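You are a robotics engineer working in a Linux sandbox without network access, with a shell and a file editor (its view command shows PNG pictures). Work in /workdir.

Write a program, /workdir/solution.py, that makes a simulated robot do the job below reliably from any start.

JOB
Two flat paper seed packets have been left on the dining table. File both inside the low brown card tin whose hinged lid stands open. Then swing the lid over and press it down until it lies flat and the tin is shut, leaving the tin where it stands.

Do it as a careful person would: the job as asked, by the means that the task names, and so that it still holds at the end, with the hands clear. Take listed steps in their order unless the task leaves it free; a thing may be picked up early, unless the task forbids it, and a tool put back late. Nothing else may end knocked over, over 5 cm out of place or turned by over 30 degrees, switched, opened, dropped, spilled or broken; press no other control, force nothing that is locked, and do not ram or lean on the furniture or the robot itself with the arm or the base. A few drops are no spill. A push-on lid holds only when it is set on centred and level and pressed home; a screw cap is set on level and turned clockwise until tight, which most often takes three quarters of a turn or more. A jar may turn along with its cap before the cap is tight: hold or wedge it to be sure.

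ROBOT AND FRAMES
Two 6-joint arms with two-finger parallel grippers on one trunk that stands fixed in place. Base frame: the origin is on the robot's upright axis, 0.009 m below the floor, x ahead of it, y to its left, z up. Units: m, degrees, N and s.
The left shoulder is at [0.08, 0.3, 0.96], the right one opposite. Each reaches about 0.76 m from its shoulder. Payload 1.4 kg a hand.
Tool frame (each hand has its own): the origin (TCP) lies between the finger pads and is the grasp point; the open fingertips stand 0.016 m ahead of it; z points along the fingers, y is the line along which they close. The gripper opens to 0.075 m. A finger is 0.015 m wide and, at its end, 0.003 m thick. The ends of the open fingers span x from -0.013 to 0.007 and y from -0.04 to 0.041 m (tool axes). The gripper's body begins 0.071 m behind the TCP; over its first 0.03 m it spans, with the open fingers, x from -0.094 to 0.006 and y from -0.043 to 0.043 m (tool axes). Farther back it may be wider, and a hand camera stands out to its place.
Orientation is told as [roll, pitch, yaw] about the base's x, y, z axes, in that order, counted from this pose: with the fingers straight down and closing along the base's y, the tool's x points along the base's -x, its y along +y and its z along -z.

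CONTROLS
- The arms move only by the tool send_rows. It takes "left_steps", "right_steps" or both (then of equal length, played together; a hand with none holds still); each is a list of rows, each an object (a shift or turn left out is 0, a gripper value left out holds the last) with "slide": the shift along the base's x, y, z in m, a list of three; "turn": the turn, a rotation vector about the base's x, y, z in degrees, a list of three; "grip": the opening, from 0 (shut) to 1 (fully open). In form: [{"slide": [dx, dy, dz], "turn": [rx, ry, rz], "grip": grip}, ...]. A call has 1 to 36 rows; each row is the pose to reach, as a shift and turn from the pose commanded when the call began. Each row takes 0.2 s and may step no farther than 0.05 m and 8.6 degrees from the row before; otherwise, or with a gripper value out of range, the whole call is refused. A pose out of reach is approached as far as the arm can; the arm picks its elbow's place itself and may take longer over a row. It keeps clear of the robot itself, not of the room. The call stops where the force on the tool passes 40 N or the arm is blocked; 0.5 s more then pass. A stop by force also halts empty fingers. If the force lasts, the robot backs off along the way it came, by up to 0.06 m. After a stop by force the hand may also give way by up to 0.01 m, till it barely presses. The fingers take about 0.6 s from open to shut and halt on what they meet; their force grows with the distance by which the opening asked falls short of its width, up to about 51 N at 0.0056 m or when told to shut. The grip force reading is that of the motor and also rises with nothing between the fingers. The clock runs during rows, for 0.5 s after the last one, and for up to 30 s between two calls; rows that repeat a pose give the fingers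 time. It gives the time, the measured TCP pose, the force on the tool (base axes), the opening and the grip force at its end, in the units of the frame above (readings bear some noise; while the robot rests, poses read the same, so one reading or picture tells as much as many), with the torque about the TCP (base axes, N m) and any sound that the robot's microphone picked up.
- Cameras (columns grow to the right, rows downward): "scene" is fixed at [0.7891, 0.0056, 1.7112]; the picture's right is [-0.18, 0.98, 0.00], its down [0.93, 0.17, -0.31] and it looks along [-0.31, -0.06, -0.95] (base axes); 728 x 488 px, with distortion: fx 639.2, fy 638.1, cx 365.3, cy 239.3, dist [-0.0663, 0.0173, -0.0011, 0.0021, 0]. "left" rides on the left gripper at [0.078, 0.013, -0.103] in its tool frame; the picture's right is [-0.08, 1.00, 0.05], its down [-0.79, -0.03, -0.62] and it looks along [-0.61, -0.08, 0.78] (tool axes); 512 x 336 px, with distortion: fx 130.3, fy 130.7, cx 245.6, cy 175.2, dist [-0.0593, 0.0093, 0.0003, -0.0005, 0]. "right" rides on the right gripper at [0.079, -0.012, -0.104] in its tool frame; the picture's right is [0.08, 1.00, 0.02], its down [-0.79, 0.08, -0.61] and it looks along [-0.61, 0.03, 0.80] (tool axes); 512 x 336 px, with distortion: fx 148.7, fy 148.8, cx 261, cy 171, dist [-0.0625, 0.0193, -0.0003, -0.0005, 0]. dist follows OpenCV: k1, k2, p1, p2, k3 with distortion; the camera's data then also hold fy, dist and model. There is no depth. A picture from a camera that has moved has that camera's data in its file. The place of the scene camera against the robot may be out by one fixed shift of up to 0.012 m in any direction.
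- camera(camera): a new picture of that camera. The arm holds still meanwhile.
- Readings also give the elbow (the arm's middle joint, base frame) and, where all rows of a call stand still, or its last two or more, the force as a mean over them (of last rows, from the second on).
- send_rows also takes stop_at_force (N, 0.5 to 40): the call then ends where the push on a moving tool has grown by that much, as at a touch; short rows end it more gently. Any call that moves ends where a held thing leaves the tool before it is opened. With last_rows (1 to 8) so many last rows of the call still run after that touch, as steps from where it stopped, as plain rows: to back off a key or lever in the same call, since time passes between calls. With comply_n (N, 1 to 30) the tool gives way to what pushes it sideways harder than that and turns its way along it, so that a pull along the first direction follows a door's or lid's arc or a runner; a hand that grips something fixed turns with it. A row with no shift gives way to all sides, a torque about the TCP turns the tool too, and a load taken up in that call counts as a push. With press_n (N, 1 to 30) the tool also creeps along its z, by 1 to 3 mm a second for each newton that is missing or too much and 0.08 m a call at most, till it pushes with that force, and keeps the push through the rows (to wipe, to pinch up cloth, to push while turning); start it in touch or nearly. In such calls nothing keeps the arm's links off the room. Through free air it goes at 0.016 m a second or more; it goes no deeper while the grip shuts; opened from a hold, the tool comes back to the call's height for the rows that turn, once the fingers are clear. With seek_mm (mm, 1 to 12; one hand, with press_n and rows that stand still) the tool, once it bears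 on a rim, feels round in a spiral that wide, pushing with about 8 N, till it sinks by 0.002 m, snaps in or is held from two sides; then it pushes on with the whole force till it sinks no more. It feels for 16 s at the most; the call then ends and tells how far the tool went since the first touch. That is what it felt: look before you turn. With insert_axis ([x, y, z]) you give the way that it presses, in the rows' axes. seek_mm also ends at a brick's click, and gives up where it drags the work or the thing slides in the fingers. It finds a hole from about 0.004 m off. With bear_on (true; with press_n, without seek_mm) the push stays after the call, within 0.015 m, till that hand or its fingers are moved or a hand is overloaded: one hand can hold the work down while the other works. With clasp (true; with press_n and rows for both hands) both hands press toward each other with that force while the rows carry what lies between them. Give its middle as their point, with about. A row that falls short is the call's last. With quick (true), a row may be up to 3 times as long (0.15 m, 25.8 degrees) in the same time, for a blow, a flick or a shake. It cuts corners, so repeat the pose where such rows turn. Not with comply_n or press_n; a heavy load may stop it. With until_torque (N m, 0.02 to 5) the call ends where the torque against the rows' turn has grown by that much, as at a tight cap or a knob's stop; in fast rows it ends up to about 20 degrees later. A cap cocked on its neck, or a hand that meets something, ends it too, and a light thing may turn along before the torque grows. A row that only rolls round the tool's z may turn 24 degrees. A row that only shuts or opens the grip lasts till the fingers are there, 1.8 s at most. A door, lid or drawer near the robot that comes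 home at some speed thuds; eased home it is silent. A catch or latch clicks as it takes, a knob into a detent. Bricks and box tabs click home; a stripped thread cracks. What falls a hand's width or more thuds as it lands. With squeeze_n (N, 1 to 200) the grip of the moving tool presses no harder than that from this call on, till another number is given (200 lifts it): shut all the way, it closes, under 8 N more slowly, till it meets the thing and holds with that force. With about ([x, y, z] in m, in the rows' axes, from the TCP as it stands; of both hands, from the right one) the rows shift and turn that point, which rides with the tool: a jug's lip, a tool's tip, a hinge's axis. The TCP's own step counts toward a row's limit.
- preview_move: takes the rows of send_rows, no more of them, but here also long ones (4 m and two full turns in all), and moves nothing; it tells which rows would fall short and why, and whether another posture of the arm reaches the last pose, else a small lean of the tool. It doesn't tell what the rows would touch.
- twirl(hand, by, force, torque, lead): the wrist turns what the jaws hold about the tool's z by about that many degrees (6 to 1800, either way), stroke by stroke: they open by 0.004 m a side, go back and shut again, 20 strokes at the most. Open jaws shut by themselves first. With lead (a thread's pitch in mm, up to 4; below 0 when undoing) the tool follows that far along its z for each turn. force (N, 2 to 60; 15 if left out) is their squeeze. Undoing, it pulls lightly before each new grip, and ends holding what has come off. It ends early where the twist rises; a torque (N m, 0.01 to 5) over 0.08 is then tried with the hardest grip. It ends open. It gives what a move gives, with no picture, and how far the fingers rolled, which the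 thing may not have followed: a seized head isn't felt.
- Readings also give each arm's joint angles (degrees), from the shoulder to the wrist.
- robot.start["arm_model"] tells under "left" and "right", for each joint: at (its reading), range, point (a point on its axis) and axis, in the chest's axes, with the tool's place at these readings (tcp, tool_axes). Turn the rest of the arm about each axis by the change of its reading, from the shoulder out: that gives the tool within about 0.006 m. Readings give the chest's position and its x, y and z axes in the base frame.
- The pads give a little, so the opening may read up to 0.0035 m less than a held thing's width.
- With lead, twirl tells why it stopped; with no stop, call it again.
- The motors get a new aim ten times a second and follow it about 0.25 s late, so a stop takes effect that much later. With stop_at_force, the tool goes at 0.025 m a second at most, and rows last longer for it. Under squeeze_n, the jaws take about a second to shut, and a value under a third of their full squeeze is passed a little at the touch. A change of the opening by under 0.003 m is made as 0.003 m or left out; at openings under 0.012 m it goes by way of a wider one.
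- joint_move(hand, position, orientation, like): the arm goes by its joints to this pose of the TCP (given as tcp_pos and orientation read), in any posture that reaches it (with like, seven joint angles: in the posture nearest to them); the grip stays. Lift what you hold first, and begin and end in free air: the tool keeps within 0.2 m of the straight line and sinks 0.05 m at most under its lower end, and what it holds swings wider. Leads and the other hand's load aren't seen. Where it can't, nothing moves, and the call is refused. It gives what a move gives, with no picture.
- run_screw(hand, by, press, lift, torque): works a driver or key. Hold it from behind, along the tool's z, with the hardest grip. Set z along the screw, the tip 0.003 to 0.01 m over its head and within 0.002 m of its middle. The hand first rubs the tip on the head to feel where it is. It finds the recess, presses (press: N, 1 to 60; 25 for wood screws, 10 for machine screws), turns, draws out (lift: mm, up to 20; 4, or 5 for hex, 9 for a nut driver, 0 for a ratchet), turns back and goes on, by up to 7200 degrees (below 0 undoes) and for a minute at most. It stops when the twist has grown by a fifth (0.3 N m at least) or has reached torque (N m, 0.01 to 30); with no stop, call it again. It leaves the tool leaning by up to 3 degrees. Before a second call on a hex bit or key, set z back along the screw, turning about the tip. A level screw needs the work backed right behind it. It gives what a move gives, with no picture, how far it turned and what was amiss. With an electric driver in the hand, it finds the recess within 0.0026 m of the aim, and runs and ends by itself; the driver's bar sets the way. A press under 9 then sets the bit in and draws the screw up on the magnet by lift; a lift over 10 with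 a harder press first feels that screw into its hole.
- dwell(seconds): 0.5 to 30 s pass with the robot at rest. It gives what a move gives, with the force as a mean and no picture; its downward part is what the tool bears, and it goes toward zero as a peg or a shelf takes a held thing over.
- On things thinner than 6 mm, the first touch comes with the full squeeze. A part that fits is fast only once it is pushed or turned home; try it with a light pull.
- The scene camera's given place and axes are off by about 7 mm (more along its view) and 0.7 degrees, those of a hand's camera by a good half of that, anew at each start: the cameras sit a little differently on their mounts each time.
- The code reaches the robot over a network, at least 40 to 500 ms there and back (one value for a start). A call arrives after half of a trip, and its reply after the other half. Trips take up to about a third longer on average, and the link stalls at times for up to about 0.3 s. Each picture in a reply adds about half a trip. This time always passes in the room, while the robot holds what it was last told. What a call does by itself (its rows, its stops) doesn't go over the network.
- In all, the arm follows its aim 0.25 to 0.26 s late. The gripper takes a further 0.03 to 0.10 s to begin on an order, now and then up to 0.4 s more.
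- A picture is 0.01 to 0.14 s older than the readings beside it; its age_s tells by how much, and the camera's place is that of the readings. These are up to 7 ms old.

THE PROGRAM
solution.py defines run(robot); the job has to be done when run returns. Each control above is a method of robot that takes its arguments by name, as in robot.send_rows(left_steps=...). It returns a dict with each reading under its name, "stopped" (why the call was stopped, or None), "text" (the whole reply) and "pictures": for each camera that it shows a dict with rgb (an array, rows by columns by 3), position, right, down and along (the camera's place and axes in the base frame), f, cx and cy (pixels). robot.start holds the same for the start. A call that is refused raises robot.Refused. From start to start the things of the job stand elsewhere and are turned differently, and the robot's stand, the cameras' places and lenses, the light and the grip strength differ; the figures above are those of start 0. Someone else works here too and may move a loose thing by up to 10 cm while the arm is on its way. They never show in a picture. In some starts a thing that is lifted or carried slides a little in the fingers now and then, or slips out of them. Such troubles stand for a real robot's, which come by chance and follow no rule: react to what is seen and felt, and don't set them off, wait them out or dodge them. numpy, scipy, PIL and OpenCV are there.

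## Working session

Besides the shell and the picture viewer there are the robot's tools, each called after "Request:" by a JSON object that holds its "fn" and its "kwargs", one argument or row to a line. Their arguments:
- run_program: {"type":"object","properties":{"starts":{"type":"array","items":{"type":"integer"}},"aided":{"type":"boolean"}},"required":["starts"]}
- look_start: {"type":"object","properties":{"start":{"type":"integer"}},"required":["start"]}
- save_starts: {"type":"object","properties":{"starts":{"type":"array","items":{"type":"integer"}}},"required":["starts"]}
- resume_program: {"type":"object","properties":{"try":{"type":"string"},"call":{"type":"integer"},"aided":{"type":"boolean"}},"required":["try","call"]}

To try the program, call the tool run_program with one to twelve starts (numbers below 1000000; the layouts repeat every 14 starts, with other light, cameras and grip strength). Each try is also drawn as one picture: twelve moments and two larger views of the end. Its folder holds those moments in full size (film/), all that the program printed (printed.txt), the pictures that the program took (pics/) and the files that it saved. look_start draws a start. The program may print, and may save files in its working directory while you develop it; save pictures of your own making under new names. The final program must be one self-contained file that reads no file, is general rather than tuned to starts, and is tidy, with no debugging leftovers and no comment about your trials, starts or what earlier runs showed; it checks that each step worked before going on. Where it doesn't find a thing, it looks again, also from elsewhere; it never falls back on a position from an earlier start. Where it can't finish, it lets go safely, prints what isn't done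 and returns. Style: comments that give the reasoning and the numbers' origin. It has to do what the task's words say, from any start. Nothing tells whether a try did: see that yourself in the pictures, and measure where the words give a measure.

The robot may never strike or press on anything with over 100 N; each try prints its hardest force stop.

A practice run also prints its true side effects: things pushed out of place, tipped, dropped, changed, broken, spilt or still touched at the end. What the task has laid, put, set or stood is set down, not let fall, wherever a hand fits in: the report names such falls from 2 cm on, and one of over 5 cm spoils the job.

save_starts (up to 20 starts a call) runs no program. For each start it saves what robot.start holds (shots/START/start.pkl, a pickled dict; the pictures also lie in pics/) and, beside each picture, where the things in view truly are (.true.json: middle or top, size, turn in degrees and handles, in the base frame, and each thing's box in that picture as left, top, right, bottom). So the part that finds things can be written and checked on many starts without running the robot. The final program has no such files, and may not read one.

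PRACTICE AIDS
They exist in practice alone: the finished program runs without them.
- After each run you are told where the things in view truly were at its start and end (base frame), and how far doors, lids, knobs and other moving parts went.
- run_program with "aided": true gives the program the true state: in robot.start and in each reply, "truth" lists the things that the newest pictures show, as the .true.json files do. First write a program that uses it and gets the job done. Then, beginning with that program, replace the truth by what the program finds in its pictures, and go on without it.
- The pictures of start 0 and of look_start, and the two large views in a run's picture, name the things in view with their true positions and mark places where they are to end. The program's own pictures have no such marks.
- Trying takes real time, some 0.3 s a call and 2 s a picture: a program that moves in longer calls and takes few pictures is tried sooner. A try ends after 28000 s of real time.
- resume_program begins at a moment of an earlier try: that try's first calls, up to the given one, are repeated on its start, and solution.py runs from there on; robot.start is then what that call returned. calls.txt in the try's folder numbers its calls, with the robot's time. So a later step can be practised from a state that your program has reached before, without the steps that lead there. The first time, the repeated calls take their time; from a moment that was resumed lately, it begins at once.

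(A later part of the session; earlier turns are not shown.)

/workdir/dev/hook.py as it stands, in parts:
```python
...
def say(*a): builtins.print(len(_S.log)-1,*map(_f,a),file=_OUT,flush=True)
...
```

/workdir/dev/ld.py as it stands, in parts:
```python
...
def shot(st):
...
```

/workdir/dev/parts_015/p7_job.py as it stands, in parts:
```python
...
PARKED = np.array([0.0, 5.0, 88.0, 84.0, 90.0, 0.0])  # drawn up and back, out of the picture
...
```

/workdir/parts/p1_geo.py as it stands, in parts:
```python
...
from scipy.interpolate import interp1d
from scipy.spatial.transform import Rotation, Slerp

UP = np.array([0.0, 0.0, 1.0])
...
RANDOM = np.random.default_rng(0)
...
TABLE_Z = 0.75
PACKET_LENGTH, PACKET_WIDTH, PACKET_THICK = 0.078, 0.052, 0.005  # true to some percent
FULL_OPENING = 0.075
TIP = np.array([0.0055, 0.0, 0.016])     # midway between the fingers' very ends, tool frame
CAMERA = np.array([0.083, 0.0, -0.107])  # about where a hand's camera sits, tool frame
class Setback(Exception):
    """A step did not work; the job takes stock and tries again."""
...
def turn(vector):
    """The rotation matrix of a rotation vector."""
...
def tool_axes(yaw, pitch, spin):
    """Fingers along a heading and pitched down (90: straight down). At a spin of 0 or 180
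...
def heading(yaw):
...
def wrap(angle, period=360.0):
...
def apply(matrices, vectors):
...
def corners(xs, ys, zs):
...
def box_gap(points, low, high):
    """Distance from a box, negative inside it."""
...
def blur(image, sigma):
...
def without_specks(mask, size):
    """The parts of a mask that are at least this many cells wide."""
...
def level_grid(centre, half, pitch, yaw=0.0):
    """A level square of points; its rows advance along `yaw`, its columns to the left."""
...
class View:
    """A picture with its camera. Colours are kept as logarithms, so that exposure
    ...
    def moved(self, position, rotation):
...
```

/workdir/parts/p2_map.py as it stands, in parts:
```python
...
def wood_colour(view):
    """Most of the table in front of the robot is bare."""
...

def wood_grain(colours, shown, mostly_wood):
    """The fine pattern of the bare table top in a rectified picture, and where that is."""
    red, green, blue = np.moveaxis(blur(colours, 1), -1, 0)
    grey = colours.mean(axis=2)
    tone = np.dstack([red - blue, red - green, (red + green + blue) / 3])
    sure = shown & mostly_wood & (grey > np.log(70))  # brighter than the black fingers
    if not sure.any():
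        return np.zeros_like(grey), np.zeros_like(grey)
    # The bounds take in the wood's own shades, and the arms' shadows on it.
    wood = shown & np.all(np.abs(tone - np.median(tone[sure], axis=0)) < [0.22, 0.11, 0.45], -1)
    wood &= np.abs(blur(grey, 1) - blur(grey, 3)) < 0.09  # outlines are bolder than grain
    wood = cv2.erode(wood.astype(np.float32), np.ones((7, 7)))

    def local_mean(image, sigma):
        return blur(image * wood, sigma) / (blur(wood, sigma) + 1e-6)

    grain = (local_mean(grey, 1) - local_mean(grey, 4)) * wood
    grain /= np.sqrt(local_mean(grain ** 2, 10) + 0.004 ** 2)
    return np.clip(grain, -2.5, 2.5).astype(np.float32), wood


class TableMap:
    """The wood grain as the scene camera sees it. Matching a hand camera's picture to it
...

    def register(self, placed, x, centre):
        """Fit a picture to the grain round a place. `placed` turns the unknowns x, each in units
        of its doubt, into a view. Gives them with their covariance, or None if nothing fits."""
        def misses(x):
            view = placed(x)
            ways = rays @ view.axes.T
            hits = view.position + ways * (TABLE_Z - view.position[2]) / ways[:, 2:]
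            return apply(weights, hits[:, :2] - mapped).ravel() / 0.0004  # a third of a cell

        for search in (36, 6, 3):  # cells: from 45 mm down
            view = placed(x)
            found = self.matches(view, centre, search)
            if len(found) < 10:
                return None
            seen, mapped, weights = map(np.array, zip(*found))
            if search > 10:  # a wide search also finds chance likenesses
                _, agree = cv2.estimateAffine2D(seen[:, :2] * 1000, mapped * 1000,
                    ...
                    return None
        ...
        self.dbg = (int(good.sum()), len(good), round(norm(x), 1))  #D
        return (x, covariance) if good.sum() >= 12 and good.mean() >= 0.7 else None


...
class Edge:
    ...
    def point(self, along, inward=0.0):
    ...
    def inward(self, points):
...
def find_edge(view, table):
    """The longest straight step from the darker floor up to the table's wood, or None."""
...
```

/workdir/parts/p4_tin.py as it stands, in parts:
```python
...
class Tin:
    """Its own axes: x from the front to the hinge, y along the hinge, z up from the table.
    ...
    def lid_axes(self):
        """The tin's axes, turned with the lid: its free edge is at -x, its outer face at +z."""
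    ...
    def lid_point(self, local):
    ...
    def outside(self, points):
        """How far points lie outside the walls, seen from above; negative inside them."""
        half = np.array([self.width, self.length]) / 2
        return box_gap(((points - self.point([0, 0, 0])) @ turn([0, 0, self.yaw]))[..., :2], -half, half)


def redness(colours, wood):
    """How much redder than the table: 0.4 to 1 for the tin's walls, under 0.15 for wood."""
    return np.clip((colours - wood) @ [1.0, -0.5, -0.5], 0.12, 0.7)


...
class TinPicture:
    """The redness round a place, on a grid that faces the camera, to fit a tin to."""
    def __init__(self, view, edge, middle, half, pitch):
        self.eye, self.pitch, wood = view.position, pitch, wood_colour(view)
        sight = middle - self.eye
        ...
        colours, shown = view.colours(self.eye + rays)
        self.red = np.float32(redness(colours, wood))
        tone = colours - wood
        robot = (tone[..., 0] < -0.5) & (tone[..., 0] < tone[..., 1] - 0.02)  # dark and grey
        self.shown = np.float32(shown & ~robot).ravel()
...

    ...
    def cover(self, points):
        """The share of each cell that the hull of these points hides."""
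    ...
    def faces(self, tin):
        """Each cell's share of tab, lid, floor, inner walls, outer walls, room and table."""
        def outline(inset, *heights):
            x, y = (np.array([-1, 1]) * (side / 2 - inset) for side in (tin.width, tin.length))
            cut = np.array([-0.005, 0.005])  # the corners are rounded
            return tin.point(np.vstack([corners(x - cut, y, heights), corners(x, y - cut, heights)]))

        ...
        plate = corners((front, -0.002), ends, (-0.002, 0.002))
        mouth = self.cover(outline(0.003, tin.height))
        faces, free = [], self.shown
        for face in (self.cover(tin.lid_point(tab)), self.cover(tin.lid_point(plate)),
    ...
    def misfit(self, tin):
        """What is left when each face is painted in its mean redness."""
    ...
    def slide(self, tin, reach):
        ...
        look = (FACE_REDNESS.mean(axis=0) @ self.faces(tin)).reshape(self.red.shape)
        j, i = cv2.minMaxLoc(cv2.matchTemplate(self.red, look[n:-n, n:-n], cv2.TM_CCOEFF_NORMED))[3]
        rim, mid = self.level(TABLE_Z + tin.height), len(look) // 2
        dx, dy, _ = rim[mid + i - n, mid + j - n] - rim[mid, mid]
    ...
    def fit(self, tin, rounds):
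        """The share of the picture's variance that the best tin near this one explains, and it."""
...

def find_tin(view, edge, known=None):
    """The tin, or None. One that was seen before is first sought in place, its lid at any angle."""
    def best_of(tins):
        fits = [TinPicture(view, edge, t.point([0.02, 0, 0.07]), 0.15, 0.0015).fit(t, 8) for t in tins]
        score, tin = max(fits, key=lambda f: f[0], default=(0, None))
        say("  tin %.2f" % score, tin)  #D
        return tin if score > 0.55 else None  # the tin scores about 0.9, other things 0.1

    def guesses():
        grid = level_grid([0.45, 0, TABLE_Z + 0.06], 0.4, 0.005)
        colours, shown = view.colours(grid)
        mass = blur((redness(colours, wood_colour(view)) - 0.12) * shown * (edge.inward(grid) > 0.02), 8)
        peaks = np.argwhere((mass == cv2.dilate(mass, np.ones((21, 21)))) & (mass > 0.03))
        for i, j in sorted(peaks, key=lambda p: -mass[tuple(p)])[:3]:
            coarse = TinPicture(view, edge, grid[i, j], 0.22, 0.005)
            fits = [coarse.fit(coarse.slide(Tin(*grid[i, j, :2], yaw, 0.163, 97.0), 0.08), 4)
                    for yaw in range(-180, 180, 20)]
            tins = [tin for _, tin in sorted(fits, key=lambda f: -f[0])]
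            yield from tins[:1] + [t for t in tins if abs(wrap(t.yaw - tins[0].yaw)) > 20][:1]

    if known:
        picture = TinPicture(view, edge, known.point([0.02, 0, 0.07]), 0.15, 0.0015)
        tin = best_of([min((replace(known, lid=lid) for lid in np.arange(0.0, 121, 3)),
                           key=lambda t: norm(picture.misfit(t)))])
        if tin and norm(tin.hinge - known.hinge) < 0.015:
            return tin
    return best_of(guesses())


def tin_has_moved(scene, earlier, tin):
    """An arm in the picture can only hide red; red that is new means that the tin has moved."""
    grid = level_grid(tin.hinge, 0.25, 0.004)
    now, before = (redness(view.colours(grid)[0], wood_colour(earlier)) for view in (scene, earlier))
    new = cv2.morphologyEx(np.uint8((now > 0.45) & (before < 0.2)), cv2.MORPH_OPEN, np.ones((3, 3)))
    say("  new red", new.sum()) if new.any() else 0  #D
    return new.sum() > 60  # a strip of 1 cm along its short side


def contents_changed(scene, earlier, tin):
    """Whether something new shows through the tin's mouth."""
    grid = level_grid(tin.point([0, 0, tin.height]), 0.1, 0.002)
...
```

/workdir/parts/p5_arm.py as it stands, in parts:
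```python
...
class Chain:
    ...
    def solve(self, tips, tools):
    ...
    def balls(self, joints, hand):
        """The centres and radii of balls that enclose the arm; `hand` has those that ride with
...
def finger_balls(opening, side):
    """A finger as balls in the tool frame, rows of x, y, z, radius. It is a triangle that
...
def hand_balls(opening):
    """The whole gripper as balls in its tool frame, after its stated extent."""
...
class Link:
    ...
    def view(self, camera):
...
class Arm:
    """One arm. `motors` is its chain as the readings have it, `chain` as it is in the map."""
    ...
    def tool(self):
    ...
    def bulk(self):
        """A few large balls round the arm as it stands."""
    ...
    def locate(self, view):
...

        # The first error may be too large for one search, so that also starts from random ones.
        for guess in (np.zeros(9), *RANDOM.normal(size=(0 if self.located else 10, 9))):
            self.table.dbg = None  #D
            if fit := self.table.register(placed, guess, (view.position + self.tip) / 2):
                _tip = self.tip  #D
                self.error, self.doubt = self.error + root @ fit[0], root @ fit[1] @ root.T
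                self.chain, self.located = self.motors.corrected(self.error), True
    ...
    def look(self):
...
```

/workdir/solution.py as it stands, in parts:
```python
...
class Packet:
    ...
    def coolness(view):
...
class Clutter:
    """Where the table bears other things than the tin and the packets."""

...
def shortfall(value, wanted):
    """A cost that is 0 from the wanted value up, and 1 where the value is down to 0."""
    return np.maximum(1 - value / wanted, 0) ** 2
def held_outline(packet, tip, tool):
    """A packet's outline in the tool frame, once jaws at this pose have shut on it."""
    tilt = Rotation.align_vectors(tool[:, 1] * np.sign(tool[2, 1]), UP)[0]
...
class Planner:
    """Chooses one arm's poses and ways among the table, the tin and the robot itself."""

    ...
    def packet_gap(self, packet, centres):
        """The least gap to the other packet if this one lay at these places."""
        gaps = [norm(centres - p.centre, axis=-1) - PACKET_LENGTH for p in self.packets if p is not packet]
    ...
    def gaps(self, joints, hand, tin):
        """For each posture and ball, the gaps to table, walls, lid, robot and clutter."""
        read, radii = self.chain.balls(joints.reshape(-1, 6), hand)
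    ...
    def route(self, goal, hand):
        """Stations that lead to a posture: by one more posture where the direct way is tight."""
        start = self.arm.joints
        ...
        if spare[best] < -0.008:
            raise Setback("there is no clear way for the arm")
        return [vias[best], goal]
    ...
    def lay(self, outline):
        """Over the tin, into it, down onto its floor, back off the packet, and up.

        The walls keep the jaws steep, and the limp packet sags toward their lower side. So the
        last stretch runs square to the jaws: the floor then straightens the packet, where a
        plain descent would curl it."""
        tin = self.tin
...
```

```bash
cd /workdir && python - <<'EOF'
import re
p='parts/p2_map.py';s=open(p).read()
s=s.replace('''    def register(self, placed, x, centre):
        """Fit a picture to the grain round a place. `placed` turns the unknowns x, each in units
        of its doubt, into a view. Gives them with their covariance, or None if nothing fits."""''','''    def register(self, placed, x, centre, least):
        """Fit a picture to the grain round a place. `placed` turns the unknowns x, each in units
        of its doubt, into a view. Gives them with their covariance if `least` patches agree."""''')
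s=s.replace("good.sum() >= 12 and","good.sum() >= least and")
open(p,'w').write(s)
p='parts/p5_arm.py';s=open(p).read()
s=s.replace('''        # The first error may be too large for one search, so that also starts from random ones.
        for guess in (np.zeros(9), *RANDOM.normal(size=(0 if self.located else 10, 9))):
            self.table.dbg = None  #D
            if fit := self.table.register(placed, guess, (view.position + self.tip) / 2):''','''        # The first error may be too large for one search, so that also starts from random
        # guesses; it then takes more patches to rule out chance.
        guesses, least = (0, 12) if self.located else (10, 40)
        for guess in (np.zeros(9), *RANDOM.normal(size=(guesses, 9))):
            self.table.dbg = None  #D
            if fit := self.table.register(placed, guess, (view.position + self.tip) / 2, least):''')
open(p,'w').write(s)
EOF
cat > parts/p6_plan.py <<'EOF'


# ---------------------------------------------------------------- planning

CLUTTER_HEIGHT = 0.07    # bowls, plates and racks
OVERHANG_INWARD = 0.013  # a packet's middle stays this far on the table, so that it cannot tip
PRESS_OFFSET = 0.012     # the sliding fingers bear this far behind the middle, over the table
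LID_STANDOFF = 0.022     # from this far off its face the fingers go straight at the lid
LID_NEARLY_DOWN = 20.0   # below this angle the lid is better pressed from above
# Two fingertips well within a packet's width can also turn it; round its end the jaws have
# 25 mm to spare on either side; in the tin they open no wider than lets the packet go.
SLIDE_OPENING, PINCH_OPENING, RELEASE_OPENING = 0.03, 0.055, 0.025
BARRED = 10.0  # the cost from which on a plan cannot be carried out; one lost margin costs 1


class Clutter:
    """Where the table bears other things than the tin and the packets."""

    def __init__(self, scene, edge, packets, arms):
        self.grid = level_grid([0.55, 0, TABLE_Z + CLUTTER_HEIGHT / 2], 0.6, 0.005)
        colours, shown = scene.colours(self.grid)
        # China, cloth and metal are all much less yellow than the wood.
        other = shown & (coolness(colours - wood_colour(scene)) > 0.2)
        other &= edge.inward(self.grid) > 0.1
        rays = self.grid - scene.position
        rays /= norm(rays, axis=2, keepdims=True)
        known = [(p.centre, 0.04) for p in packets] + [ball for arm in arms for ball in arm.bulk()]
        for centre, radius in known:
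            other &= norm(np.cross(rays, centre - scene.position), axis=2) > radius + 0.02
        self.distance = cv2.distanceTransform(1 - without_specks(other, 3), cv2.DIST_L2, 3) * 0.005

    def gap(self, points):
        cells = np.int32(np.clip((points - self.grid[0, 0]) / 0.005, 0, len(self.grid) - 1))
        # Seen aslant, a thing's top and foot lie up to 0.02 m from where the grid puts them.
        return np.maximum(self.distance[cells[..., 0], cells[..., 1]] - 0.02,
                          points[..., 2] - TABLE_Z - CLUTTER_HEIGHT)


def shortfall(value, wanted):
    """A cost that is 0 from the wanted value up, and 1 where the value is down to 0."""
    return np.maximum(1 - value / wanted, 0) ** 2


def held_outline(packet, tip, tool):
    """A packet's outline in the tool frame, once jaws at this pose have shut on it."""
    tilt = Rotation.align_vectors(tool[:, 1] * np.sign(tool[2, 1]), UP)[0]
    return tilt.apply((packet_outline(packet.centre, packet.yaw) - tip) * [1, 1, 0]) @ tool + TIP


@dataclass
class Plan:
    cost: float
    arm: Arm
    tips: np.ndarray
    tools: np.ndarray
    values: np.ndarray  # what the poses were made from


class Planner:
    """Chooses one arm's poses and ways among the table, the tin and the robot itself."""

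    def __init__(self, arm, other, edge, tin, clutter, packets):
        self.arm, self.chain, self.other = arm, arm.chain, other.bulk()
        self.edge, self.tin, self.clutter, self.packets = edge, tin, clutter, packets

    def packet_gap(self, packet, centres):
        """The least gap to the other packet if this one lay at these places."""
        gaps = [norm(centres - p.centre, axis=-1) - PACKET_LENGTH
                for p in self.packets if p is not packet]
        return np.min([np.ones(centres.shape[:-1]), *gaps], axis=0)

    def gaps(self, joints, hand, tin):
        """For each posture and ball, the gaps to table, walls, lid, robot and clutter."""
        points, radii = self.chain.balls(joints.reshape(-1, 6), hand)
        centres, sizes = zip(*self.other)
        other = (cdist(points.reshape(-1, 3), centres) - sizes).min(axis=1)
        points = points.reshape(joints.shape[:-1] + (-1, 3))
        height = points[..., 2] - TABLE_Z
        table = box_gap(np.stack([self.edge.inward(points), height], axis=-1), [0, -1], [2, 0])
        walls = np.hypot(tin.outside(points) + 0.002, np.maximum(height - tin.height, 0)) - 0.002
        lid = box_gap((points - tin.hinge) @ tin.lid_axes,
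                      [-tin.width - 0.012, -tin.length / 2, -0.003], [0, tin.length / 2, 0.003])
        # The arms' mounting plate, the column and mast, and the unseen room at either side.
        own = points - self.arm.error[:3]
        robot = np.min([box_gap(own, [-0.08, -0.43, 0.82], [0.16, 0.43, 0.865]),
                        np.hypot(own[..., 0], own[..., 1]) - 0.07, 0.65 - np.abs(own[..., 1]),
                        other.reshape(height.shape)], axis=0)
        return np.array([table, walls, lid, robot - 0.005, self.clutter.gap(points)]) - radii

    def route(self, goal, hand):
        """Stations that lead to a posture: by one more posture where the direct way is tight."""
        start = self.arm.joints
        # A swing cuts corners, so it keeps 0.04 m off, though no farther than at its ends.
        wanted = self.gaps(np.array([start, goal]), hand, self.tin).min(axis=1).clip(max=0.045)
        detours = RANDOM.normal(0, [25, 40, 40, 30, 25, 25], (400, 6))
        vias = np.clip((start + goal) / 2 + np.linspace(0, 1, 400)[:, None] * detours,
                       self.chain.low + 3, self.chain.high - 3)
        share = np.linspace(0, 1, 16)[:, None, None]
        ways = np.vstack([start + share * (vias - start), goal + share * (vias - goal)])
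        lack = (wanted[:, None, None] - self.gaps(ways, hand, self.tin)).max(axis=(0, 1, 3))
        best = np.argmin(norm(vias - start, axis=1) + norm(vias - goal, axis=1)
                         + 2e4 * np.maximum(lack, 0.005))  # 1 mm is worth a detour of 20 degrees
        if lack[best] > 0.008: say("  route lacks", lack[best])  #D
        if lack[best] > 0.018:
            raise Setback("there is no clear way for the arm")
        return [vias[best], goal]

    def choose(self, design, ranges, hand, tin=None, wanted=(0.015, 0.02, 0.025, 0.025, 0.01)):
        """Search for the best series of poses. `design` turns columns of values from `ranges`
        into tips, tool axes and a cost; gaps under `wanted` and joints near an end add to it."""
        def rate(values):
            tips, tools, costs = design(*values.T[..., None])
            tools = np.broadcast_to(tools, tips.shape + (3,))
            joints = self.chain.solve(tips.reshape(-1, 3), tools.reshape(-1, 3, 3))
            joints = joints.reshape(len(values), -1, 6)
            slack = self.chain.slack(joints).min(axis=1)
            costs = costs.ravel() + shortfall(slack, 12) + 3 * BARRED * (slack < 3)
            if slack.max() >= 3:
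                gaps = self.gaps(joints[slack >= 3], hand, tin or self.tin).min(axis=(2, 3)).T
                self.dbg = gaps[0] * 1000, slack[0]  #D
                # The clutter's height is only a guess, so it alone bars nothing.
                costs[slack >= 3] += (np.minimum(shortfall(gaps, wanted), [5, 5, 5, 5, 1]).sum(1)
                                      + BARRED * (gaps[:, :4].min(axis=1) < 0.002))
            return costs, tips, tools

        low, high = np.array(ranges, float).T
        values = RANDOM.uniform(low, high, (2000 * len(low), len(low)))
        costs = np.hstack([rate(part)[0] for part in np.split(values, len(low))])
        for _ in range(6 * len(low)):
            # Differential evolution: steps between near neighbours follow the narrow valleys.
            values, costs = (a[np.argsort(costs)[:120]] for a in (values, costs))
            near = np.argsort(cdist(values / (high - low), values / (high - low)), axis=1)[:, :30]
            a, b = values[RANDOM.permuted(near, axis=1)[:, :2].T]
            trials = np.clip(values + 0.6 * (values[near.min(axis=1)] - values + a - b), low, high)
            rated = rate(trials)[0]
            values = np.where((rated < costs)[:, None], trials, values)
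            costs = np.minimum(rated, costs)
        best = values[costs.argmin()]
        self.dbg = None  #D
        (cost,), (tips,), (tools,) = rate(best[None])
        _p = Plan(cost, self.arm, tips, tools, best); _p.dbg = self.dbg; return _p  #D
        return Plan(cost, self.arm, tips, tools, best)

    def sight(self, target):
        """A pose well clear of everything, from which the hand's camera looks down on a place."""
        ray = np.array([-0.37, 0, 0.93])  # in the picture, and in front of the fingers

        def design(yaw, pitch, spin, distance):
            tools = tool_axes(yaw, pitch, spin)
            eye = target - distance[..., None] * (tools @ ray)
            here, there = ((p - self.tin.hinge) @ self.tin.lid_axes[:, 2] for p in (eye, target))
            cost = 2 * (1 + (tools @ ray)[..., 2]) + 0.5 * (here * there < 0)  # lid in between
            return eye + tools @ (TIP - CAMERA), tools, cost

        return self.choose(design, [(-180, 180), (20, 90), (-180, 180), (0.22, 0.32)],
                           hand_balls(FULL_OPENING), wanted=(0.06, 0.07, 0.08, 0.025, 0.03))

    def slide(self, packet, along):
        """Over the packet, onto it, by a bent way to the edge, and out over the edge.
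        On the way the packet is turned end-on to the edge."""
        edge, share = self.edge, np.r_[0, np.linspace(0, 1, 7), 1]
        short, goal = edge.point(along, np.array([0.045, OVERHANG_INWARD])) + PACKET_THICK * UP
        if norm(packet.centre - goal) < 0.035 and abs(wrap(edge.yaw - packet.yaw, 180)) < 30:
            short = edge.point(along, max(edge.inward(packet.centre), 0.025)) + PACKET_THICK * UP

        def design(yaw, first_pitch, last_pitch, flip, sense, dx, dy, late):
            bend = np.stack([dx, dy, 0 * dx], axis=-1) * (1 - np.abs(2 * share - 1))[:, None]
            centres = packet.centre + share[:, None] * (short - packet.centre) + bend
            centres[:, -1] = goal
            turned = (edge.yaw - packet.yaw) % 180 - 180 * (sense > 0)
            to_turn = turned * (1 - share ** np.exp(late))
            tips = centres + PRESS_OFFSET * heading(edge.yaw - to_turn)
            tips[:, 0] += 0.06 * UP
            pitch = first_pitch + share * (last_pitch - first_pitch)
            outline = packet_outline(centres, edge.yaw - to_turn)[:, 2:]
            cost = (norm(np.diff(centres, axis=1), axis=2).sum(axis=1)
                    + 0.4 * (((90 - pitch) / 45) ** 2).mean(axis=1)
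                    + (0.4 * (turned / 180) ** 2 + 0.01 * late ** 2)[:, 0]
                    + shortfall(self.tin.outside(outline).min(axis=(1, 2)), 0.02)
                    + shortfall(self.clutter.gap(outline).min(axis=2) + 0.04, 0.05).mean(axis=1)
                    + shortfall(self.packet_gap(packet, centres[:, 2:]).min(axis=1), 0.03)
                    + shortfall(edge.inward(centres[:, 2:-1]).min(axis=1), 0.03))
            return tips, tool_axes(yaw + turned - to_turn, pitch, 180 * (flip > 0)), cost

        hand = hand_balls(FULL_OPENING)  # its fingertips are meant to touch, so they are left out
        return self.choose(design, [(-180, 180), (40, 90), (60, 100), (-2, 1), (-1, 1),
                                    (-0.12, 0.12), (-0.12, 0.12), (-1, 1)],
                           hand[hand[:, 2] < -0.02], wanted=(0.015, 0.03, 0.035, 0.025, 0.01))

    def pinch(self, packet, side):
        """Over the table, over and then beside the jutting end, round it, and up with it.
        `side` tells which finger is the upper one; the place along the edge is free."""
        edge, now = self.edge, self.edge.along(packet.centre)
        outer = OVERHANG_INWARD + 0.003 - PACKET_LENGTH / 2  # a slide may end a little short
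        low = np.array([outer, -PACKET_WIDTH / 2, -0.004])   # and the end may droop
        high = np.array([1, PACKET_WIDTH / 2, PACKET_THICK])
        closing = np.vstack([finger_balls(w, -side) for w in np.linspace(0, PINCH_OPENING, 4)])
        gaping = np.vstack([finger_balls(PINCH_OPENING, s) for s in (-1, 1)])
        pads = np.array([[0.002, 0, 0.01], [-0.002, 0, -0.003]])

        def design(along, yaw, pitch, roll, hover):
            # In the edge's axes: x leads onto the table, from the packet's middle line.
            tools = tool_axes(yaw, pitch, side * (90 + roll))
            # Steep jaws go in lower, or the rising lower pad would shove the packet aside.
            level = np.interp(pitch, (10, 33), (0.008, -0.003))
            grasp = 0.004 * heading(yaw) + level[..., None] * UP

            def placed(points):
                return grasp + (points[:, :3] - TIP) @ tools[:, 0].swapaxes(1, 2)

            # They go as near as lets the lower finger close 0.006 m clear of the table.
            x, _, z = np.moveaxis(placed(closing), -1, 0)
            chord = (closing[:, 3] + 0.006) ** 2 - np.maximum(z, 0) ** 2
            grasp[:, 0, 0] -= np.where(chord > 0, x + np.sqrt(np.abs(chord)), -1).max(axis=1)
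            beside = grasp - 0.045 * heading(yaw) - [0.008, 0, 0]
            tips = np.hstack([grasp + hover[..., None] * heading(0) + 0.1 * UP,
                              beside + 0.065 * UP, beside, grasp, grasp + [0.015, 0, 0.04]])
            to_packet = (box_gap(placed(gaping), low, high) - gaping[:, 3]).min(axis=1)
            normal = tools[:, 0, :, 1] / tools[:, 0, 2:, 1]
            bites = placed(pads) - normal[:, None] * placed(pads)[..., 2:]
            hold = -box_gap(bites[..., :2], low[:2], high[:2]).max(axis=1)
            # Tilted jaws tilt the packet; its far end would dig this deep into the table.
            dig = np.maximum(0.06 * normal[:, 0] + PACKET_WIDTH / 2 * np.abs(normal[:, 1]), 0)
            lane = edge.point(now + np.linspace(0.2, 1, 5) * (along - now), 0.045)
            cost = (shortfall(to_packet, 0.006) + 2 * shortfall(hold, 0.01)
                    + (dig / 0.06) ** 2 + (normal[:, :2] ** 2).sum(axis=1)
                    + 3 * shortfall(self.tin.outside(lane).min(axis=1), 0.09)
                    + 3 * shortfall(self.packet_gap(packet, lane[:, -1]), 0.03)
                    + (((along - now) / 0.3) ** 2 + 0.5 * shortfall(hover, 0.1))[:, 0])
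            frame = turn([0, 0, edge.yaw])
            return edge.point(along) + tips @ frame.T, frame @ tools, cost

        hand = hand_balls(PINCH_OPENING)
        plan = self.choose(design, [(edge.ends[0] + 0.04, edge.ends[1] - 0.04), (-95, 95), (8, 50),
                                    (-25, 25), (0.03, 0.1)], hand[hand[:, 2] < -0.02])
        plan.own = plan.cost  #D
        if plan.cost < BARRED:  # how the packet sits in the hand decides how well it can be laid
            ready = Packet(edge.point(plan.values[0], OVERHANG_INWARD), edge.yaw)
            plan.cost += self.lay(held_outline(ready, plan.tips[3], plan.tools[3])).cost
            plan.laydbg = self.dbg  #D
        return plan

    def lay(self, outline):
        """Over the tin, into it, down onto its floor, back off the packet, and up.

        The walls keep the jaws steep, and the limp packet sags toward their lower side. So the
        last stretch runs square to the jaws: the floor then straightens the packet, where a
        plain descent would curl it."""
        tin = self.tin
        face = np.cross(outline[5] - outline[0], outline[2] - outline[0])

        def design(yaw, pitch, spin, x, y):
            tools = tool_axes(yaw, pitch, spin)
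            normal = tools @ face / norm(face)
            points = (outline - TIP) @ tools[:, 0].swapaxes(1, 2)
            lowest = points[..., 2:].min(axis=1, keepdims=True)
            rise = points[..., 2:] - lowest
            lying = points - rise * normal / (1.001 + normal[..., 2:])  # once it has tipped flat
            down = (tin.point(np.stack([x, y, 0.001 - lowest[..., 0]], axis=-1))
                    - lying.mean(axis=1, keepdims=True) * [1, 1, 0])
            near, back = down + 0.025 * normal + 0.012 * UP, down - 0.035 * tools[..., 2]
            tips = np.hstack([near + (tin.height + 0.02) * UP, near, down, back, back + 0.06 * UP])
            cost = ((rise.mean(axis=1) / 0.04) ** 2 + 3 * (normal[..., 2] - 0.45) ** 2
                    + shortfall(-tin.outside(down + lying).max(axis=1, keepdims=True), 0.018)
                    + shortfall(-tin.outside(near + points).max(axis=1, keepdims=True), 0.018)
                    + 0.05 * (y / 0.03) ** 2)
            return tips, tools, cost

        return self.choose(design, [(-180, 180), (35, 90), (-180, 180), (-0.02, 0.02),
                                    (-0.04, 0.04)],
                           hand_balls(RELEASE_OPENING), wanted=(0.008, 0.015, 0.02, 0.025, 0.01))

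    def swing_lid(self):
        """Behind the lid with shut fingers, and round with it till it is nearly down. The
        farther from the hinge they push, the less force there is to shift the light tin."""
        share = np.r_[0, 0, np.linspace(0, 1, 5)]
        tin = replace(self.tin, lid=self.tin.lid + share * (LID_NEARLY_DOWN - self.tin.lid))

        def design(yaw, pitch, spin, radius, y, steeper):
            tools = tool_axes(yaw, pitch + share * steeper, spin)
            tips = tin.lid_point(np.stack([-radius, y, LID_STANDOFF + 0 * y], axis=-1))
            tips[:, :2] += np.array([[0.05], [0.025]]) * (0.4 * UP - tools[:, :2, :, 2])
            return tips, tools, 3 * (tin.width - radius) + np.abs(y) + 0.05 * (steeper / 30) ** 2

        side = tin.length / 2 - 0.022
        return self.choose(design, [(-180, 180), (0, 90), (-180, 180), (0.06, tin.width - 0.018),
                                    (-side, side), (0, 30)],
                           hand_balls(0), tin, (0.02, 0.02, LID_STANDOFF - 0.006, 0.025, 0.01))

    def press_lid(self):
        """Over the lid, and on it just behind the catch."""
        tin = replace(self.tin, lid=0.0)
        spot = tin.lid_point([0.015 - tin.width, 0, 0.003])

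        def design(yaw, pitch, spin):
            tools = tool_axes(yaw, pitch, spin)
            # The soft wrist bends least where the push passes close by its axes.
            levers = self.chain.levers(self.chain.solve(spot, tools[:, 0]))[1][:, 3:, 2]
            tips = np.tile(spot + np.array([[0.08], [0.02]]) * UP, (len(tools), 1, 1))
            return tips, tools, ((levers / 0.15) ** 2).sum(axis=1)

        plan = self.choose(design, [(-180, 180), (35, 90), (-180, 180)],
                           hand_balls(0), tin, (0.02, 0.015, 0.015, 0.025, 0.01))
        plan.tips[1] = spot
        return plan
EOF
sed -i 's/^from scipy.spatial.transform/from scipy.spatial.distance import cdist\nfrom scipy.spatial.transform/' parts/p1_geo.py
cat > parts/p3_packet.py <<'EOF'


# ---------------------------------------------------------------- finding the packets

@dataclass
class Packet:
    centre: np.ndarray  # of its upper face
    yaw: float          # of its length, from the title band to the plain end
    score: float = 0.0
    tracker: "Tracker" = None


def packet_outline(centre, yaw):
    """The corners of a packet and the middles of its sides."""
    local = np.delete(corners((-0.5, 0, 0.5), (-0.5, 0, 0.5), (1,)), 4, axis=0)
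    return local @ np.stack(np.broadcast_arrays(
        PACKET_LENGTH * heading(yaw), PACKET_WIDTH * heading(yaw + 90), centre), axis=-2)


def packet_patterns(pitch):
    """Patterns for a packet whose rows run from its title band to its plain end: the
    brightness of its print, paper against the ground round it, and its four sides."""
    fine = 4
    rows, cols = (2 * round((side / 2 + 0.005) / pitch) + 1
                  for side in (PACKET_LENGTH, PACKET_WIDTH))
    a, b = np.meshgrid(*[((np.arange(n * fine) + 0.5) / fine - n / 2) * pitch * 1000
                         for n in (rows, cols)], indexing="ij")
    left, b = b > 0, np.abs(b)
    end, side = np.abs(a) - PACKET_LENGTH * 500, b - PACKET_WIDTH * 500
    # In mm from the middle: a 17 mm dark band with a light title, a picture, a line of text.
    ink = np.ones_like(a)
    ink[a < -22] = 0.0
    ink[(np.abs(a + 30.5) < 3.5) & (b < 22)] = 0.45
    ink[np.hypot((a - 3) / 15, b / 20) < 1] = 0.6
    ink[(np.abs(a - 32) < 2) & (b < 20)] = 0.75
    paper = (end < 0) & (side < 0)
    ends = (np.abs(end) < 1.5) & (side < -2)
    sides = (np.abs(side) < 1.5) & (end < -2)
    edges = [ends & (a < 0), ends & (a > 0), sides & left, sides & ~left]
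    return [cv2.resize(p.astype(np.float32), (cols, rows), interpolation=cv2.INTER_AREA)
            for p in (ink, paper, *edges)]


def packet_scores(colours, patterns, pitch):
    """How well a packet fits at each place of a rectified picture, 1 at best."""
    ink, paper, *edges = patterns
    rim, band = round(0.0065 / pitch), round(0.025 / pitch)
    brightness, ink = (blur(p, 0.0015 / pitch) for p in (np.exp(colours.mean(axis=2)), ink))
    # Any dark border resembles the band, so the part below the band is also judged alone.
    printed = sum(cv2.matchTemplate(brightness[part], ink[part], cv2.TM_CCOEFF_NORMED)
                  for part in (np.s_[rim:-rim, rim:-rim], np.s_[band:-rim, rim:-rim])) / 2
    along, across = ((g * g).sum(axis=2) for g in np.gradient(blur(colours, 0.7), axis=(0, 1)))
    direction = (along - across) / (along + across + (20 * pitch) ** 2)
    outlined = [cv2.matchTemplate(direction, sign * edge / edge.sum(), cv2.TM_CCORR)
                for sign, edge in zip((1, 1, -1, -1), edges)]
    outlined = np.sort(outlined, axis=0)[:3].mean(axis=0)  # one straight edge proves nothing
    paler = cv2.matchTemplate(coolness(colours), paper, cv2.TM_CCOEFF_NORMED)
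    return 0.5 * printed + 0.3 * outlined + 0.2 * paler


def packet_grid(centre, yaw, margin, pitch):
    """Level points over a packet and a margin round it."""
    trim = round((PACKET_LENGTH - PACKET_WIDTH) / 2 / pitch)
    return level_grid(centre, PACKET_LENGTH / 2 + margin, pitch, yaw)[:, trim:-trim]


def packet_candidates(view, centre, reach, yaws, pitch):
    """The peaks of the score within reach of a place, best first."""
    patterns = packet_patterns(pitch)
    di, dj = (n // 2 for n in patterns[0].shape)
    found = []
    for yaw in yaws:
        grid = packet_grid(centre, yaw, reach + 0.008, pitch)
        colours, shown = view.colours(grid)
        scores = packet_scores(colours, patterns, pitch) * shown[di:-di, dj:-dj]
        peaks = (scores == cv2.dilate(scores, np.ones((9, 9)))) & (scores > 0.3)
        found += [Packet(grid[i + di, j + dj], yaw, float(scores[i, j]))
                  for i, j in np.argwhere(peaks)]
    return sorted(found, key=lambda p: -p.score)


def find_packets(view, centre, reach):
    """The packets that lie face up within reach of a place: a coarse search, then a fine one."""
    rough = []
    for p in packet_candidates(view, centre, reach, range(0, 360, 8), 0.0025):
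        if len(rough) < 6 and all(norm(p.centre - q.centre) > 0.03 for q in rough):
            rough.append(p)
    fine = []
    for p in rough:
        fine += packet_candidates(view, p.centre, 0.005, p.yaw + np.arange(-6, 7), 0.00075)[:1]
    return [p for p in fine if p.score > 0.58]  # a packet scores about 0.75, other things to 0.5


def find_strays(scenes, tin):
    """Packets whose print does not give them away, as they lie face down or bent after a slip:
    paper outside the tin in the last picture, where an earlier one showed bare wood."""
    scene, grid = scenes[-1], level_grid(WORKPLACE, WORK_REACH, 0.002)
    tones = [blur(view.colours(grid)[0] - wood_colour(view), 1.5) for view in scenes]
    bare = np.min([np.where(redness(t) < 0.15, coolness(t), np.inf) for t in tones], axis=0)
    # Paper is 0.13 to 0.4 cooler than the wood under it.
    new = np.uint8(coolness(tones[-1]) > np.maximum(bare + 0.08, 0))
    new = cv2.morphologyEx(new, cv2.MORPH_CLOSE, np.ones((5, 5))) & scene.colours(grid)[1]
    rays = scene.position - grid
    new &= tin.outside(grid + rays * (tin.height - PACKET_THICK) / rays[..., 2:]) > 0
    strays = []
    for rim in cv2.findContours(without_specks(new, 6), cv2.RETR_EXTERNAL, cv2.CHAIN_APPROX_NONE)[0]:
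        (x, y), (a, b), yaw = cv2.minAreaRect(np.float32(grid[rim[..., 1], rim[..., 0], :2]))
        if 0.2 < a * b / (PACKET_LENGTH * PACKET_WIDTH) < 1.6:
            strays.append(Packet(np.array([x, y, WORKPLACE[2]]), yaw + 90 * (b > a)))
    return strays


class Tracker:
    """Finds one packet again by its own looks, also where the fingers hide half of it."""

    def __init__(self, view, packet):
        _, self.detail, self.known = self.rectify(view, packet.centre, packet.yaw, 0)

    @staticmethod
    def rectify(view, centre, yaw, reach):
        """A grid of 1 mm, the detail on it without glare and shadows, and where that is shown."""
        grid = packet_grid(centre, yaw, reach + 0.005, 0.001)
        colours, shown = view.colours(grid)
        shown = cv2.erode(np.float32(shown), np.ones((3, 3)))
        light = np.exp(np.minimum(colours - np.percentile(colours, 60, axis=(0, 1)), 0.6))
        # Brightness shows the print; the lack of red, much fainter, tells paper from wood.
        tones = blur(light, 1.2) @ np.float32([[1, 1, 1], [-6, 3, 3]]).T
        ground = blur(tones * shown[..., None], 8) / (blur(shown, 8)[..., None] + 1e-6)
        return grid, (tones - ground) * shown[..., None], shown

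    def match(self, view, centre, yaw, reach):
        """The best normalised correlation at one yaw, over the cells that both pictures show."""
        grid, detail, shown = self.rectify(view, centre, yaw, reach)
        both, now, before, count = (cv2.matchTemplate(*pair, cv2.TM_CCORR) for pair in (
            (detail, self.detail), ((detail ** 2).sum(axis=2), self.known),
            (shown, (self.detail ** 2).sum(axis=2)), (shown, self.known)))
        scores = both / np.sqrt(np.maximum(now * before, 1)) * (count > 0.35 * self.known.sum())
        i, j = np.unravel_index(scores.argmax(), scores.shape) + np.array(self.known.shape) // 2
        return Packet(grid[i, j], yaw, float(scores.max()), self)

    def find(self, view, guess, reach):
        best = guess
        for step, count in ((4, 8), (1, 3)):
            best = max((self.match(view, guess.centre, best.yaw + k * step, reach)
                        for k in range(-count, count + 1)), key=lambda p: p.score)
        say("  track", best, _J.edge.inward(best.centre))  #D
        if best.score < 0.45:  # wood grain and other chance likenesses reach about 0.37
            raise Setback("the packet is no longer where it was")
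        return best
EOF
python - <<'EOF'
p='/workdir/parts/p2_map.py';s=open(p).read()
s=s.replace('''def wood_grain(''','''def coolness(tone):
    """Blue over red. Wood and tin are both warmer in colour than paper or green ink."""
    return tone[..., 2] - tone[..., 0]


def redness(tone):
    """Of a colour less the wood's: 0.4 to 1 for the tin's walls, under 0.15 for the table."""
    return np.clip(tone @ [1.0, -0.5, -0.5], 0.12, 0.7)


def wood_grain(''',1)
open(p,'w').write(s)
p='/workdir/parts/p1_geo.py';s=open(p).read()
s=s.replace('''FULL_OPENING = 0.075
''','''WORKPLACE, WORK_REACH = np.array([0.5, 0.0, TABLE_Z + PACKET_THICK]), 0.45  # where the arms get
FULL_OPENING = 0.075
''',1)
open(p,'w').write(s)
p='/workdir/parts/p4_tin.py';s=open(p).read()
s=s.replace('''        half = np.array([self.width, self.length]) / 2
        return box_gap(((points - self.point([0, 0, 0])) @ turn([0, 0, self.yaw]))[..., :2], -half, half)


def redness(colours, wood):
    """How much redder than the table: 0.4 to 1 for the tin's walls, under 0.15 for wood."""
    return np.clip((colours - wood) @ [1.0, -0.5, -0.5], 0.12, 0.7)
''','''        local = (points - self.point([0, 0, 0])) @ turn([0, 0, self.yaw])[:, :2]
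        half = np.array([self.width, self.length]) / 2
        return box_gap(local, -half, half)
''')
s=s.replace('''        self.eye, self.pitch, wood = view.position, pitch, wood_colour(view)''','''        self.eye, self.pitch = view.position, pitch''')
s=s.replace('''        self.red = np.float32(redness(colours, wood))
        tone = colours - wood
''','''        tone = colours - wood_colour(view)
        self.red = np.float32(redness(tone))
''')
s=s.replace('''        def outline(inset, *heights):''','''        def outline(inset, *z):''').replace("corners(x - cut, y, heights), corners(x, y - cut, heights)","corners(x - cut, y, z), corners(x, y - cut, z)")
s=s.replace('''        mouth = self.cover(outline(0.003, tin.height))
''','''        mouth = self.cover(outline(0.003, tin.height))  # walls and floor are 3 mm thick
''')
s=s.replace('''        j, i = cv2.minMaxLoc(cv2.matchTemplate(self.red, look[n:-n, n:-n], cv2.TM_CCOEFF_NORMED))[3]
''','''        fits = cv2.matchTemplate(self.red, look[n:-n, n:-n], cv2.TM_CCOEFF_NORMED)
        j, i = cv2.minMaxLoc(fits)[3]
''')
s=s[:s.index('def find_tin(')]+'''def find_tin(view, edge, known=None):
    """The tin, or None. One seen before is first sought in its place, with the lid at any angle."""
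    def close_up(tin):
        return TinPicture(view, edge, tin.point([0.02, 0, 0.07]), 0.15, 0.0015)

    def best_of(tins):
        fits = [close_up(tin).fit(tin, 8) for tin in tins]
        score, tin = max(fits, key=lambda fit: fit[0], default=(0, None))
        say("  tin %.2f" % score, tin)  #D
        return tin if score > 0.55 else None  # the tin scores about 0.9, other things 0.1

    def guesses():
        """At each of the three reddest places, the two best ways round for a tin of mean size."""
        grid = level_grid([0.45, 0, TABLE_Z + 0.06], 0.4, 0.005)
        colours, shown = view.colours(grid)
        shown &= edge.inward(grid) > 0.02
        mass = blur((redness(colours - wood_colour(view)) - 0.12) * shown, 8)
        peaks = np.argwhere((mass == cv2.dilate(mass, np.ones((21, 21)))) & (mass > 0.03))
        for i, j in sorted(peaks, key=lambda p: -mass[tuple(p)])[:3]:
            coarse = TinPicture(view, edge, grid[i, j], 0.22, 0.005)
            fits = [coarse.fit(coarse.slide(Tin(*grid[i, j, :2], yaw, 0.163, 97.0), 0.08), 4)
                    for yaw in range(-180, 180, 20)]
            tins = [tin for _, tin in sorted(fits, key=lambda fit: -fit[0])]
            yield from tins[:1] + [t for t in tins if abs(wrap(t.yaw - tins[0].yaw)) > 20][:1]

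    if known:
        picture = close_up(known)
        tin = best_of([min((replace(known, lid=lid) for lid in np.arange(0.0, 121, 3)),
                           key=lambda t: norm(picture.misfit(t)))])
        if tin and norm(tin.hinge - known.hinge) < 0.008:
            return tin
    return best_of([*guesses(), *filter(None, [known and tin])])


def tin_has_moved(scene, earlier, tin):
    """An arm in the picture can only hide red; red that is new means that the tin has moved."""
    grid, wood = level_grid(tin.hinge, 0.25, 0.004), wood_colour(earlier)
    now, before = (redness(view.colours(grid)[0] - wood) for view in (scene, earlier))
    new = without_specks((now > 0.45) & (before < 0.2), 3)
    say("  new red", new.sum()) if new.any() else 0  #D
    return new.sum() > 60  # a strip of 1 cm along its short side


def contents_changed(scene, earlier, tin):
    """Whether something new shows through the tin's mouth."""
    grid = level_grid(tin.point([0, 0, tin.height]), 0.1, 0.002)
    now, before = (blur(view.colours(grid)[0] - wood_colour(view), 1) for view in (scene, earlier))
    changed = (np.abs(now - before).max(axis=2) > 0.2) & (tin.outside(grid) < -0.006)
    say("  changed", without_specks(changed, 4).sum())  #D
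    return without_specks(changed, 4).sum() > 100  # a tenth of a packet
'''
s=s.replace('''    if known:
        picture = close_up(known)
        tin = best_of([min((replace(known, lid=lid) for lid in np.arange(0.0, 121, 3)),
                           key=lambda t: norm(picture.misfit(t)))])
        if tin and norm(tin.hinge - known.hinge) < 0.008:
            return tin
    return best_of([*guesses(), *filter(None, [known and tin])])
''','''    if not known:
        return best_of(guesses())
    picture = close_up(known)
    in_place = min((replace(known, lid=lid) for lid in np.arange(0.0, 121, 3)),
                   key=lambda t: norm(picture.misfit(t)))
    tin = best_of([in_place])
    if tin and norm(tin.hinge - known.hinge) < 0.006:
        return tin
    return best_of([in_place, picture.slide(in_place, 0.05), *guesses()])
''')
open(p,'w').write(s)
EOF
cd dev; cat > t_pl.py <<'EOF'
from ld import *
def setup(st):
    d,T=shot(st);v=View(d['pictures']['scene']);M=TableMap(v);e=find_edge(v,M)
    t=find_tin(v,e)
    A=[Arm(None,d,s,M) for s in ('left','right')]
    P=find_packets(v,WORKPLACE,0.36)[:2]
    C=Clutter(v,e,P,A)
    for a in A: a.joints=PARKED
    return v,e,t,A,P,C
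EOF
cat > t_pl2.py <<'EOF'
from t_pl import *
def g(d): return '-' if d is None else ','.join('%d'%min(x,99) for x in (*d[0],d[1]))
def do(st):
    v,e,t,A,P,C=setup(st);t0=time.time();o=['== %d edge %.0f %.2f tin %.2f %.2f %.0f'%(st,e.yaw,e.distance,t.x,t.y,t.yaw)]
    PL=[Planner(a,o_,e,t,C,P) for a,o_ in (A,A[::-1])]
    for p in P:
        r=[]
        for q in PL:
            for s in (1,-1):
                pl=q.pinch(p,s);x=pl.values;r.append((pl.cost,'%s%+d %.2f+%.2f @%.2f %s h%d (%s) lay(%s)'%(q.arm.side[0],s,pl.own,pl.cost-pl.own,x[0],x[1:4].astype(int),x[4]*1000,g(pl.dbg),g(getattr(pl,'laydbg',None))),x[0]))
        r.sort();k=r[0];sl=min((q.slide(p,k[2]) for q in PL),key=lambda p:p.cost)
        o.append(' %.2f '%e.along(p.centre)+k[1]+' sl%.2f(%s) next %.1f'%(sl.cost,g(sl.dbg),r[1][0]))
    for f in (Planner.swing_lid,Planner.press_lid):
        pl=min((f(q) for q in PL),key=lambda p:p.cost);o[0]+=' | %.2f (%s)'%(pl.cost,g(pl.dbg))
    return '\n'.join(o)+' t%d'%(time.time()-t0)
from multiprocessing import Pool
with Pool(2) as p:
    for o in p.imap(do,map(int,sys.argv[1:])): print(o,flush=True)
EOF
OMP_NUM_THREADS=1 timeout 560 python t_pl2.py $(seq 0 13)
```

```text
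== 0 edge -1 0.36 tin 0.64 -0.01 105 | 0.05 (81,40,16,99,80,20) | 1.21 (57,26,20,99,71,9)
 -0.25 r-1 1.38+1.09 @0.03 [85 18 -2] h67 (11,92,99,23,99,7) lay(34,13,24,99,35,11) sl0.44(44,34,34,99,77,11) next 3.8
 0.19 r-1 0.25+1.09 @0.22 [84 16  1] h88 (13,83,25,35,99,16) lay(34,13,23,99,35,10) sl0.30(36,79,39,99,15,11) next 4.5 t18
== 1 edge 5 0.37 tin 0.64 0.05 -90 | 0.05 (63,34,17,99,82,21) | 0.77 (75,27,20,99,86,10)
 -0.13 l+1 0.31+1.37 @-0.16 [-86  20   0] h80 (13,77,25,27,99,11) lay(38,23,29,99,10,18) sl0.18(41,71,39,99,99,12) next 3.2
 0.17 l+1 1.16+1.39 @0.23 [-86  11  11] h66 (5,99,99,35,99,9) lay(42,23,26,99,10,14) sl0.16(41,36,99,99,39,17) next 2.7 t19
== 2 edge 1 0.30 tin 0.54 -0.02 -5 | 0.05 (85,40,15,92,53,11) | 0.10 (75,27,20,99,99,11)
 0.22 l-1 0.75+0.93 @0.31 [86 14  1] h47 (10,99,99,16,99,7) lay(23,10,10,99,78,11) sl0.15(41,79,99,60,42,30) next 2.0 t10
== 3 edge -7 0.30 tin 0.55 -0.17 -54 | 0.05 (98,56,16,99,99,34) | 0.04 (73,27,20,99,87,11)
 -0.11 l+1 0.80+1.17 @-0.14 [-93  24 -11] h82 (10,83,99,18,99,10) lay(35,10,29,86,99,10) sl0.14(41,46,82,86,99,13) next 2.6
 0.21 r-1 0.73+0.92 @0.25 [92 32 -6] h97 (11,99,99,21,96,11) lay(26,11,16,99,71,11) sl0.34(13,85,99,84,11,9) next 2.1 t18
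== 4 edge -5 0.40 tin 0.63 -0.06 -2 | 0.71 (21,42,4,80,47,9) | 0.48 (74,27,20,99,99,10)
 -0.22 l+1 0.23+1.25 @-0.22 [-84  15   1] h99 (12,65,99,45,99,13) lay(37,13,19,93,93,8) sl0.33(32,62,64,99,56,11) next 2.4
 0.20 r-1 0.23+0.99 @0.20 [84 15  1] h99 (12,63,95,54,99,11) lay(32,12,19,99,82,11) sl0.06(41,97,99,99,71,14) next 2.5 t18
== 5 edge -5 0.33 tin 0.55 -0.07 80 | 0.05 (99,55,17,99,66,18) | 0.06 (77,27,20,99,95,11)
 0.14 r-1 0.75+1.03 @0.27 [91 23 -7] h99 (10,84,68,18,89,19) lay(33,13,30,99,80,11) sl0.53(14,69,26,99,9,27) next 3.0
 -0.23 r+1 0.83+0.66 @-0.27 [-88  22   1] h48 (10,62,99,15,99,6) lay(24,12,17,99,71,11) sl0.18(41,58,99,59,99,23) next 2.5 t21
== 6 edge -3 0.35 tin 0.56 0.00 64 | 0.05 (73,40,18,99,48,23) | 0.21 (74,27,20,99,99,10)
 -0.12 r-1 0.81+0.91 @-0.26 [86 12  3] h53 (9,99,99,31,99,7) lay(26,12,16,99,99,11) sl0.20(41,45,99,88,99,13) next 1.9
 0.13 r-1 0.40+0.94 @0.18 [88 22 -3] h93 (11,32,24,22,99,11) lay(26,11,16,99,99,10) sl0.15(35,53,33,99,91,11) next 2.9 t19
== 7 edge -41 0.25 tin 0.44 -0.03 23 | 0.05 (99,62,17,99,99,26) | 0.00 (77,27,20,99,99,23)
 0.10 l-1 5.45+0.93 @0.21 [-39  15   0] h42 (9,3,23,19,99,8) lay(32,11,46,75,99,31) sl6.87(44,7,39,99,99,19) next 6.5
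 0.47 r-1 1.19+0.52 @0.55 [91 23 -6] h72 (9,18,10,42,99,6) lay(16,11,14,99,99,28) sl0.20(45,73,51,99,99,11) next 1.8 t20
== 8 edge -1 0.30 tin 0.52 -0.10 -107 | 0.05 (85,42,17,99,99,22) | 0.13 (76,26,20,99,83,11)
 -0.24 l+1 0.89+1.33 @-0.20 [-94  30 -11] h83 (11,28,23,19,99,10) lay(30,14,20,99,20,24) sl0.22(42,71,32,45,99,28) next 2.6
 0.11 l+1 0.81+1.31 @0.24 [-87  11   3] h47 (7,99,99,20,99,10) lay(39,25,28,99,11,20) sl0.24(38,49,99,56,14,11) next 2.6 t19
== 9 edge 4 0.30 tin 0.55 -0.11 116 | 0.05 (99,61,16,99,99,36) | 0.16 (76,26,20,99,99,11)
 -0.20 r+1 1.31+1.33 @-0.24 [-84  27   7] h32 (13,57,24,23,99,4) lay(44,16,19,99,99,10) sl0.08(41,36,56,99,99,15) next 3.3
 0.22 r-1 0.73+1.39 @0.23 [93 23 -9] h99 (8,99,99,17,83,14) lay(30,17,16,99,99,9) sl0.26(39,99,99,73,10,11) next 7.8 t18
== 10 edge -5 0.31 tin 0.53 -0.10 -11 | 0.05 (78,58,16,99,63,13) | 0.00 (72,27,20,99,97,11)
 -0.29 l+1 0.76+1.17 @-0.22 [-92  29  -8] h93 (10,61,76,20,99,11) lay(29,10,15,48,99,11) sl0.31(41,75,68,70,91,17) next 2.9
 0.14 r-1 0.89+0.99 @0.22 [93 33 -7] h99 (11,92,99,20,90,11) lay(17,8,9,99,64,14) sl0.19(41,60,93,99,37,18) next 2.2 t18
== 11 edge 5 0.37 tin 0.53 0.07 14 | 0.09 (62,34,14,94,17,11) | 0.02 (73,27,20,99,99,11)
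 -0.14 l+1 0.29+0.90 @-0.18 [-85  20   0] h98 (13,31,60,27,99,11) lay(22,10,13,99,99,11) sl0.26(35,29,34,99,55,11) next 2.2
 0.16 r-1 0.26+0.98 @0.15 [85 17  0] h98 (12,18,46,22,99,11) lay(26,11,17,62,99,11) sl1.72(12,32,26,99,-10,12) next 1.9 t18
== 12 edge -6 0.33 tin 0.58 -0.07 72 | 0.05 (73,52,17,99,52,27) | 0.20 (74,27,20,99,99,10)
 -0.20 r+1 0.68+0.98 @-0.28 [-85  16   1] h49 (12,99,99,19,99,6) lay(28,11,17,99,71,11) sl0.26(41,41,99,78,99,21) next 3.0
 0.13 r-1 0.56+1.12 @0.25 [89 23 -3] h94 (10,96,24,21,80,15) lay(37,13,30,99,81,11) sl0.17(41,73,34,99,77,11) next 3.1 t19
== 13 edge 4 0.40 tin 0.61 0.04 76 | 0.05 (80,40,18,99,53,33) | 0.53 (78,27,20,99,99,10)
 -0.25 l+1 0.23+1.89 @-0.26 [-84  15   1] h97 (12,60,99,34,99,16) lay(37,11,19,99,99,28) sl0.09(41,99,99,99,99,19) next 2.5
 0.14 r-1 0.25+0.79 @0.16 [84 15  1] h92 (12,36,25,37,99,10) lay(27,13,24,99,99,11) sl0.08(37,41,34,99,99,11) next 2.8 t19
```

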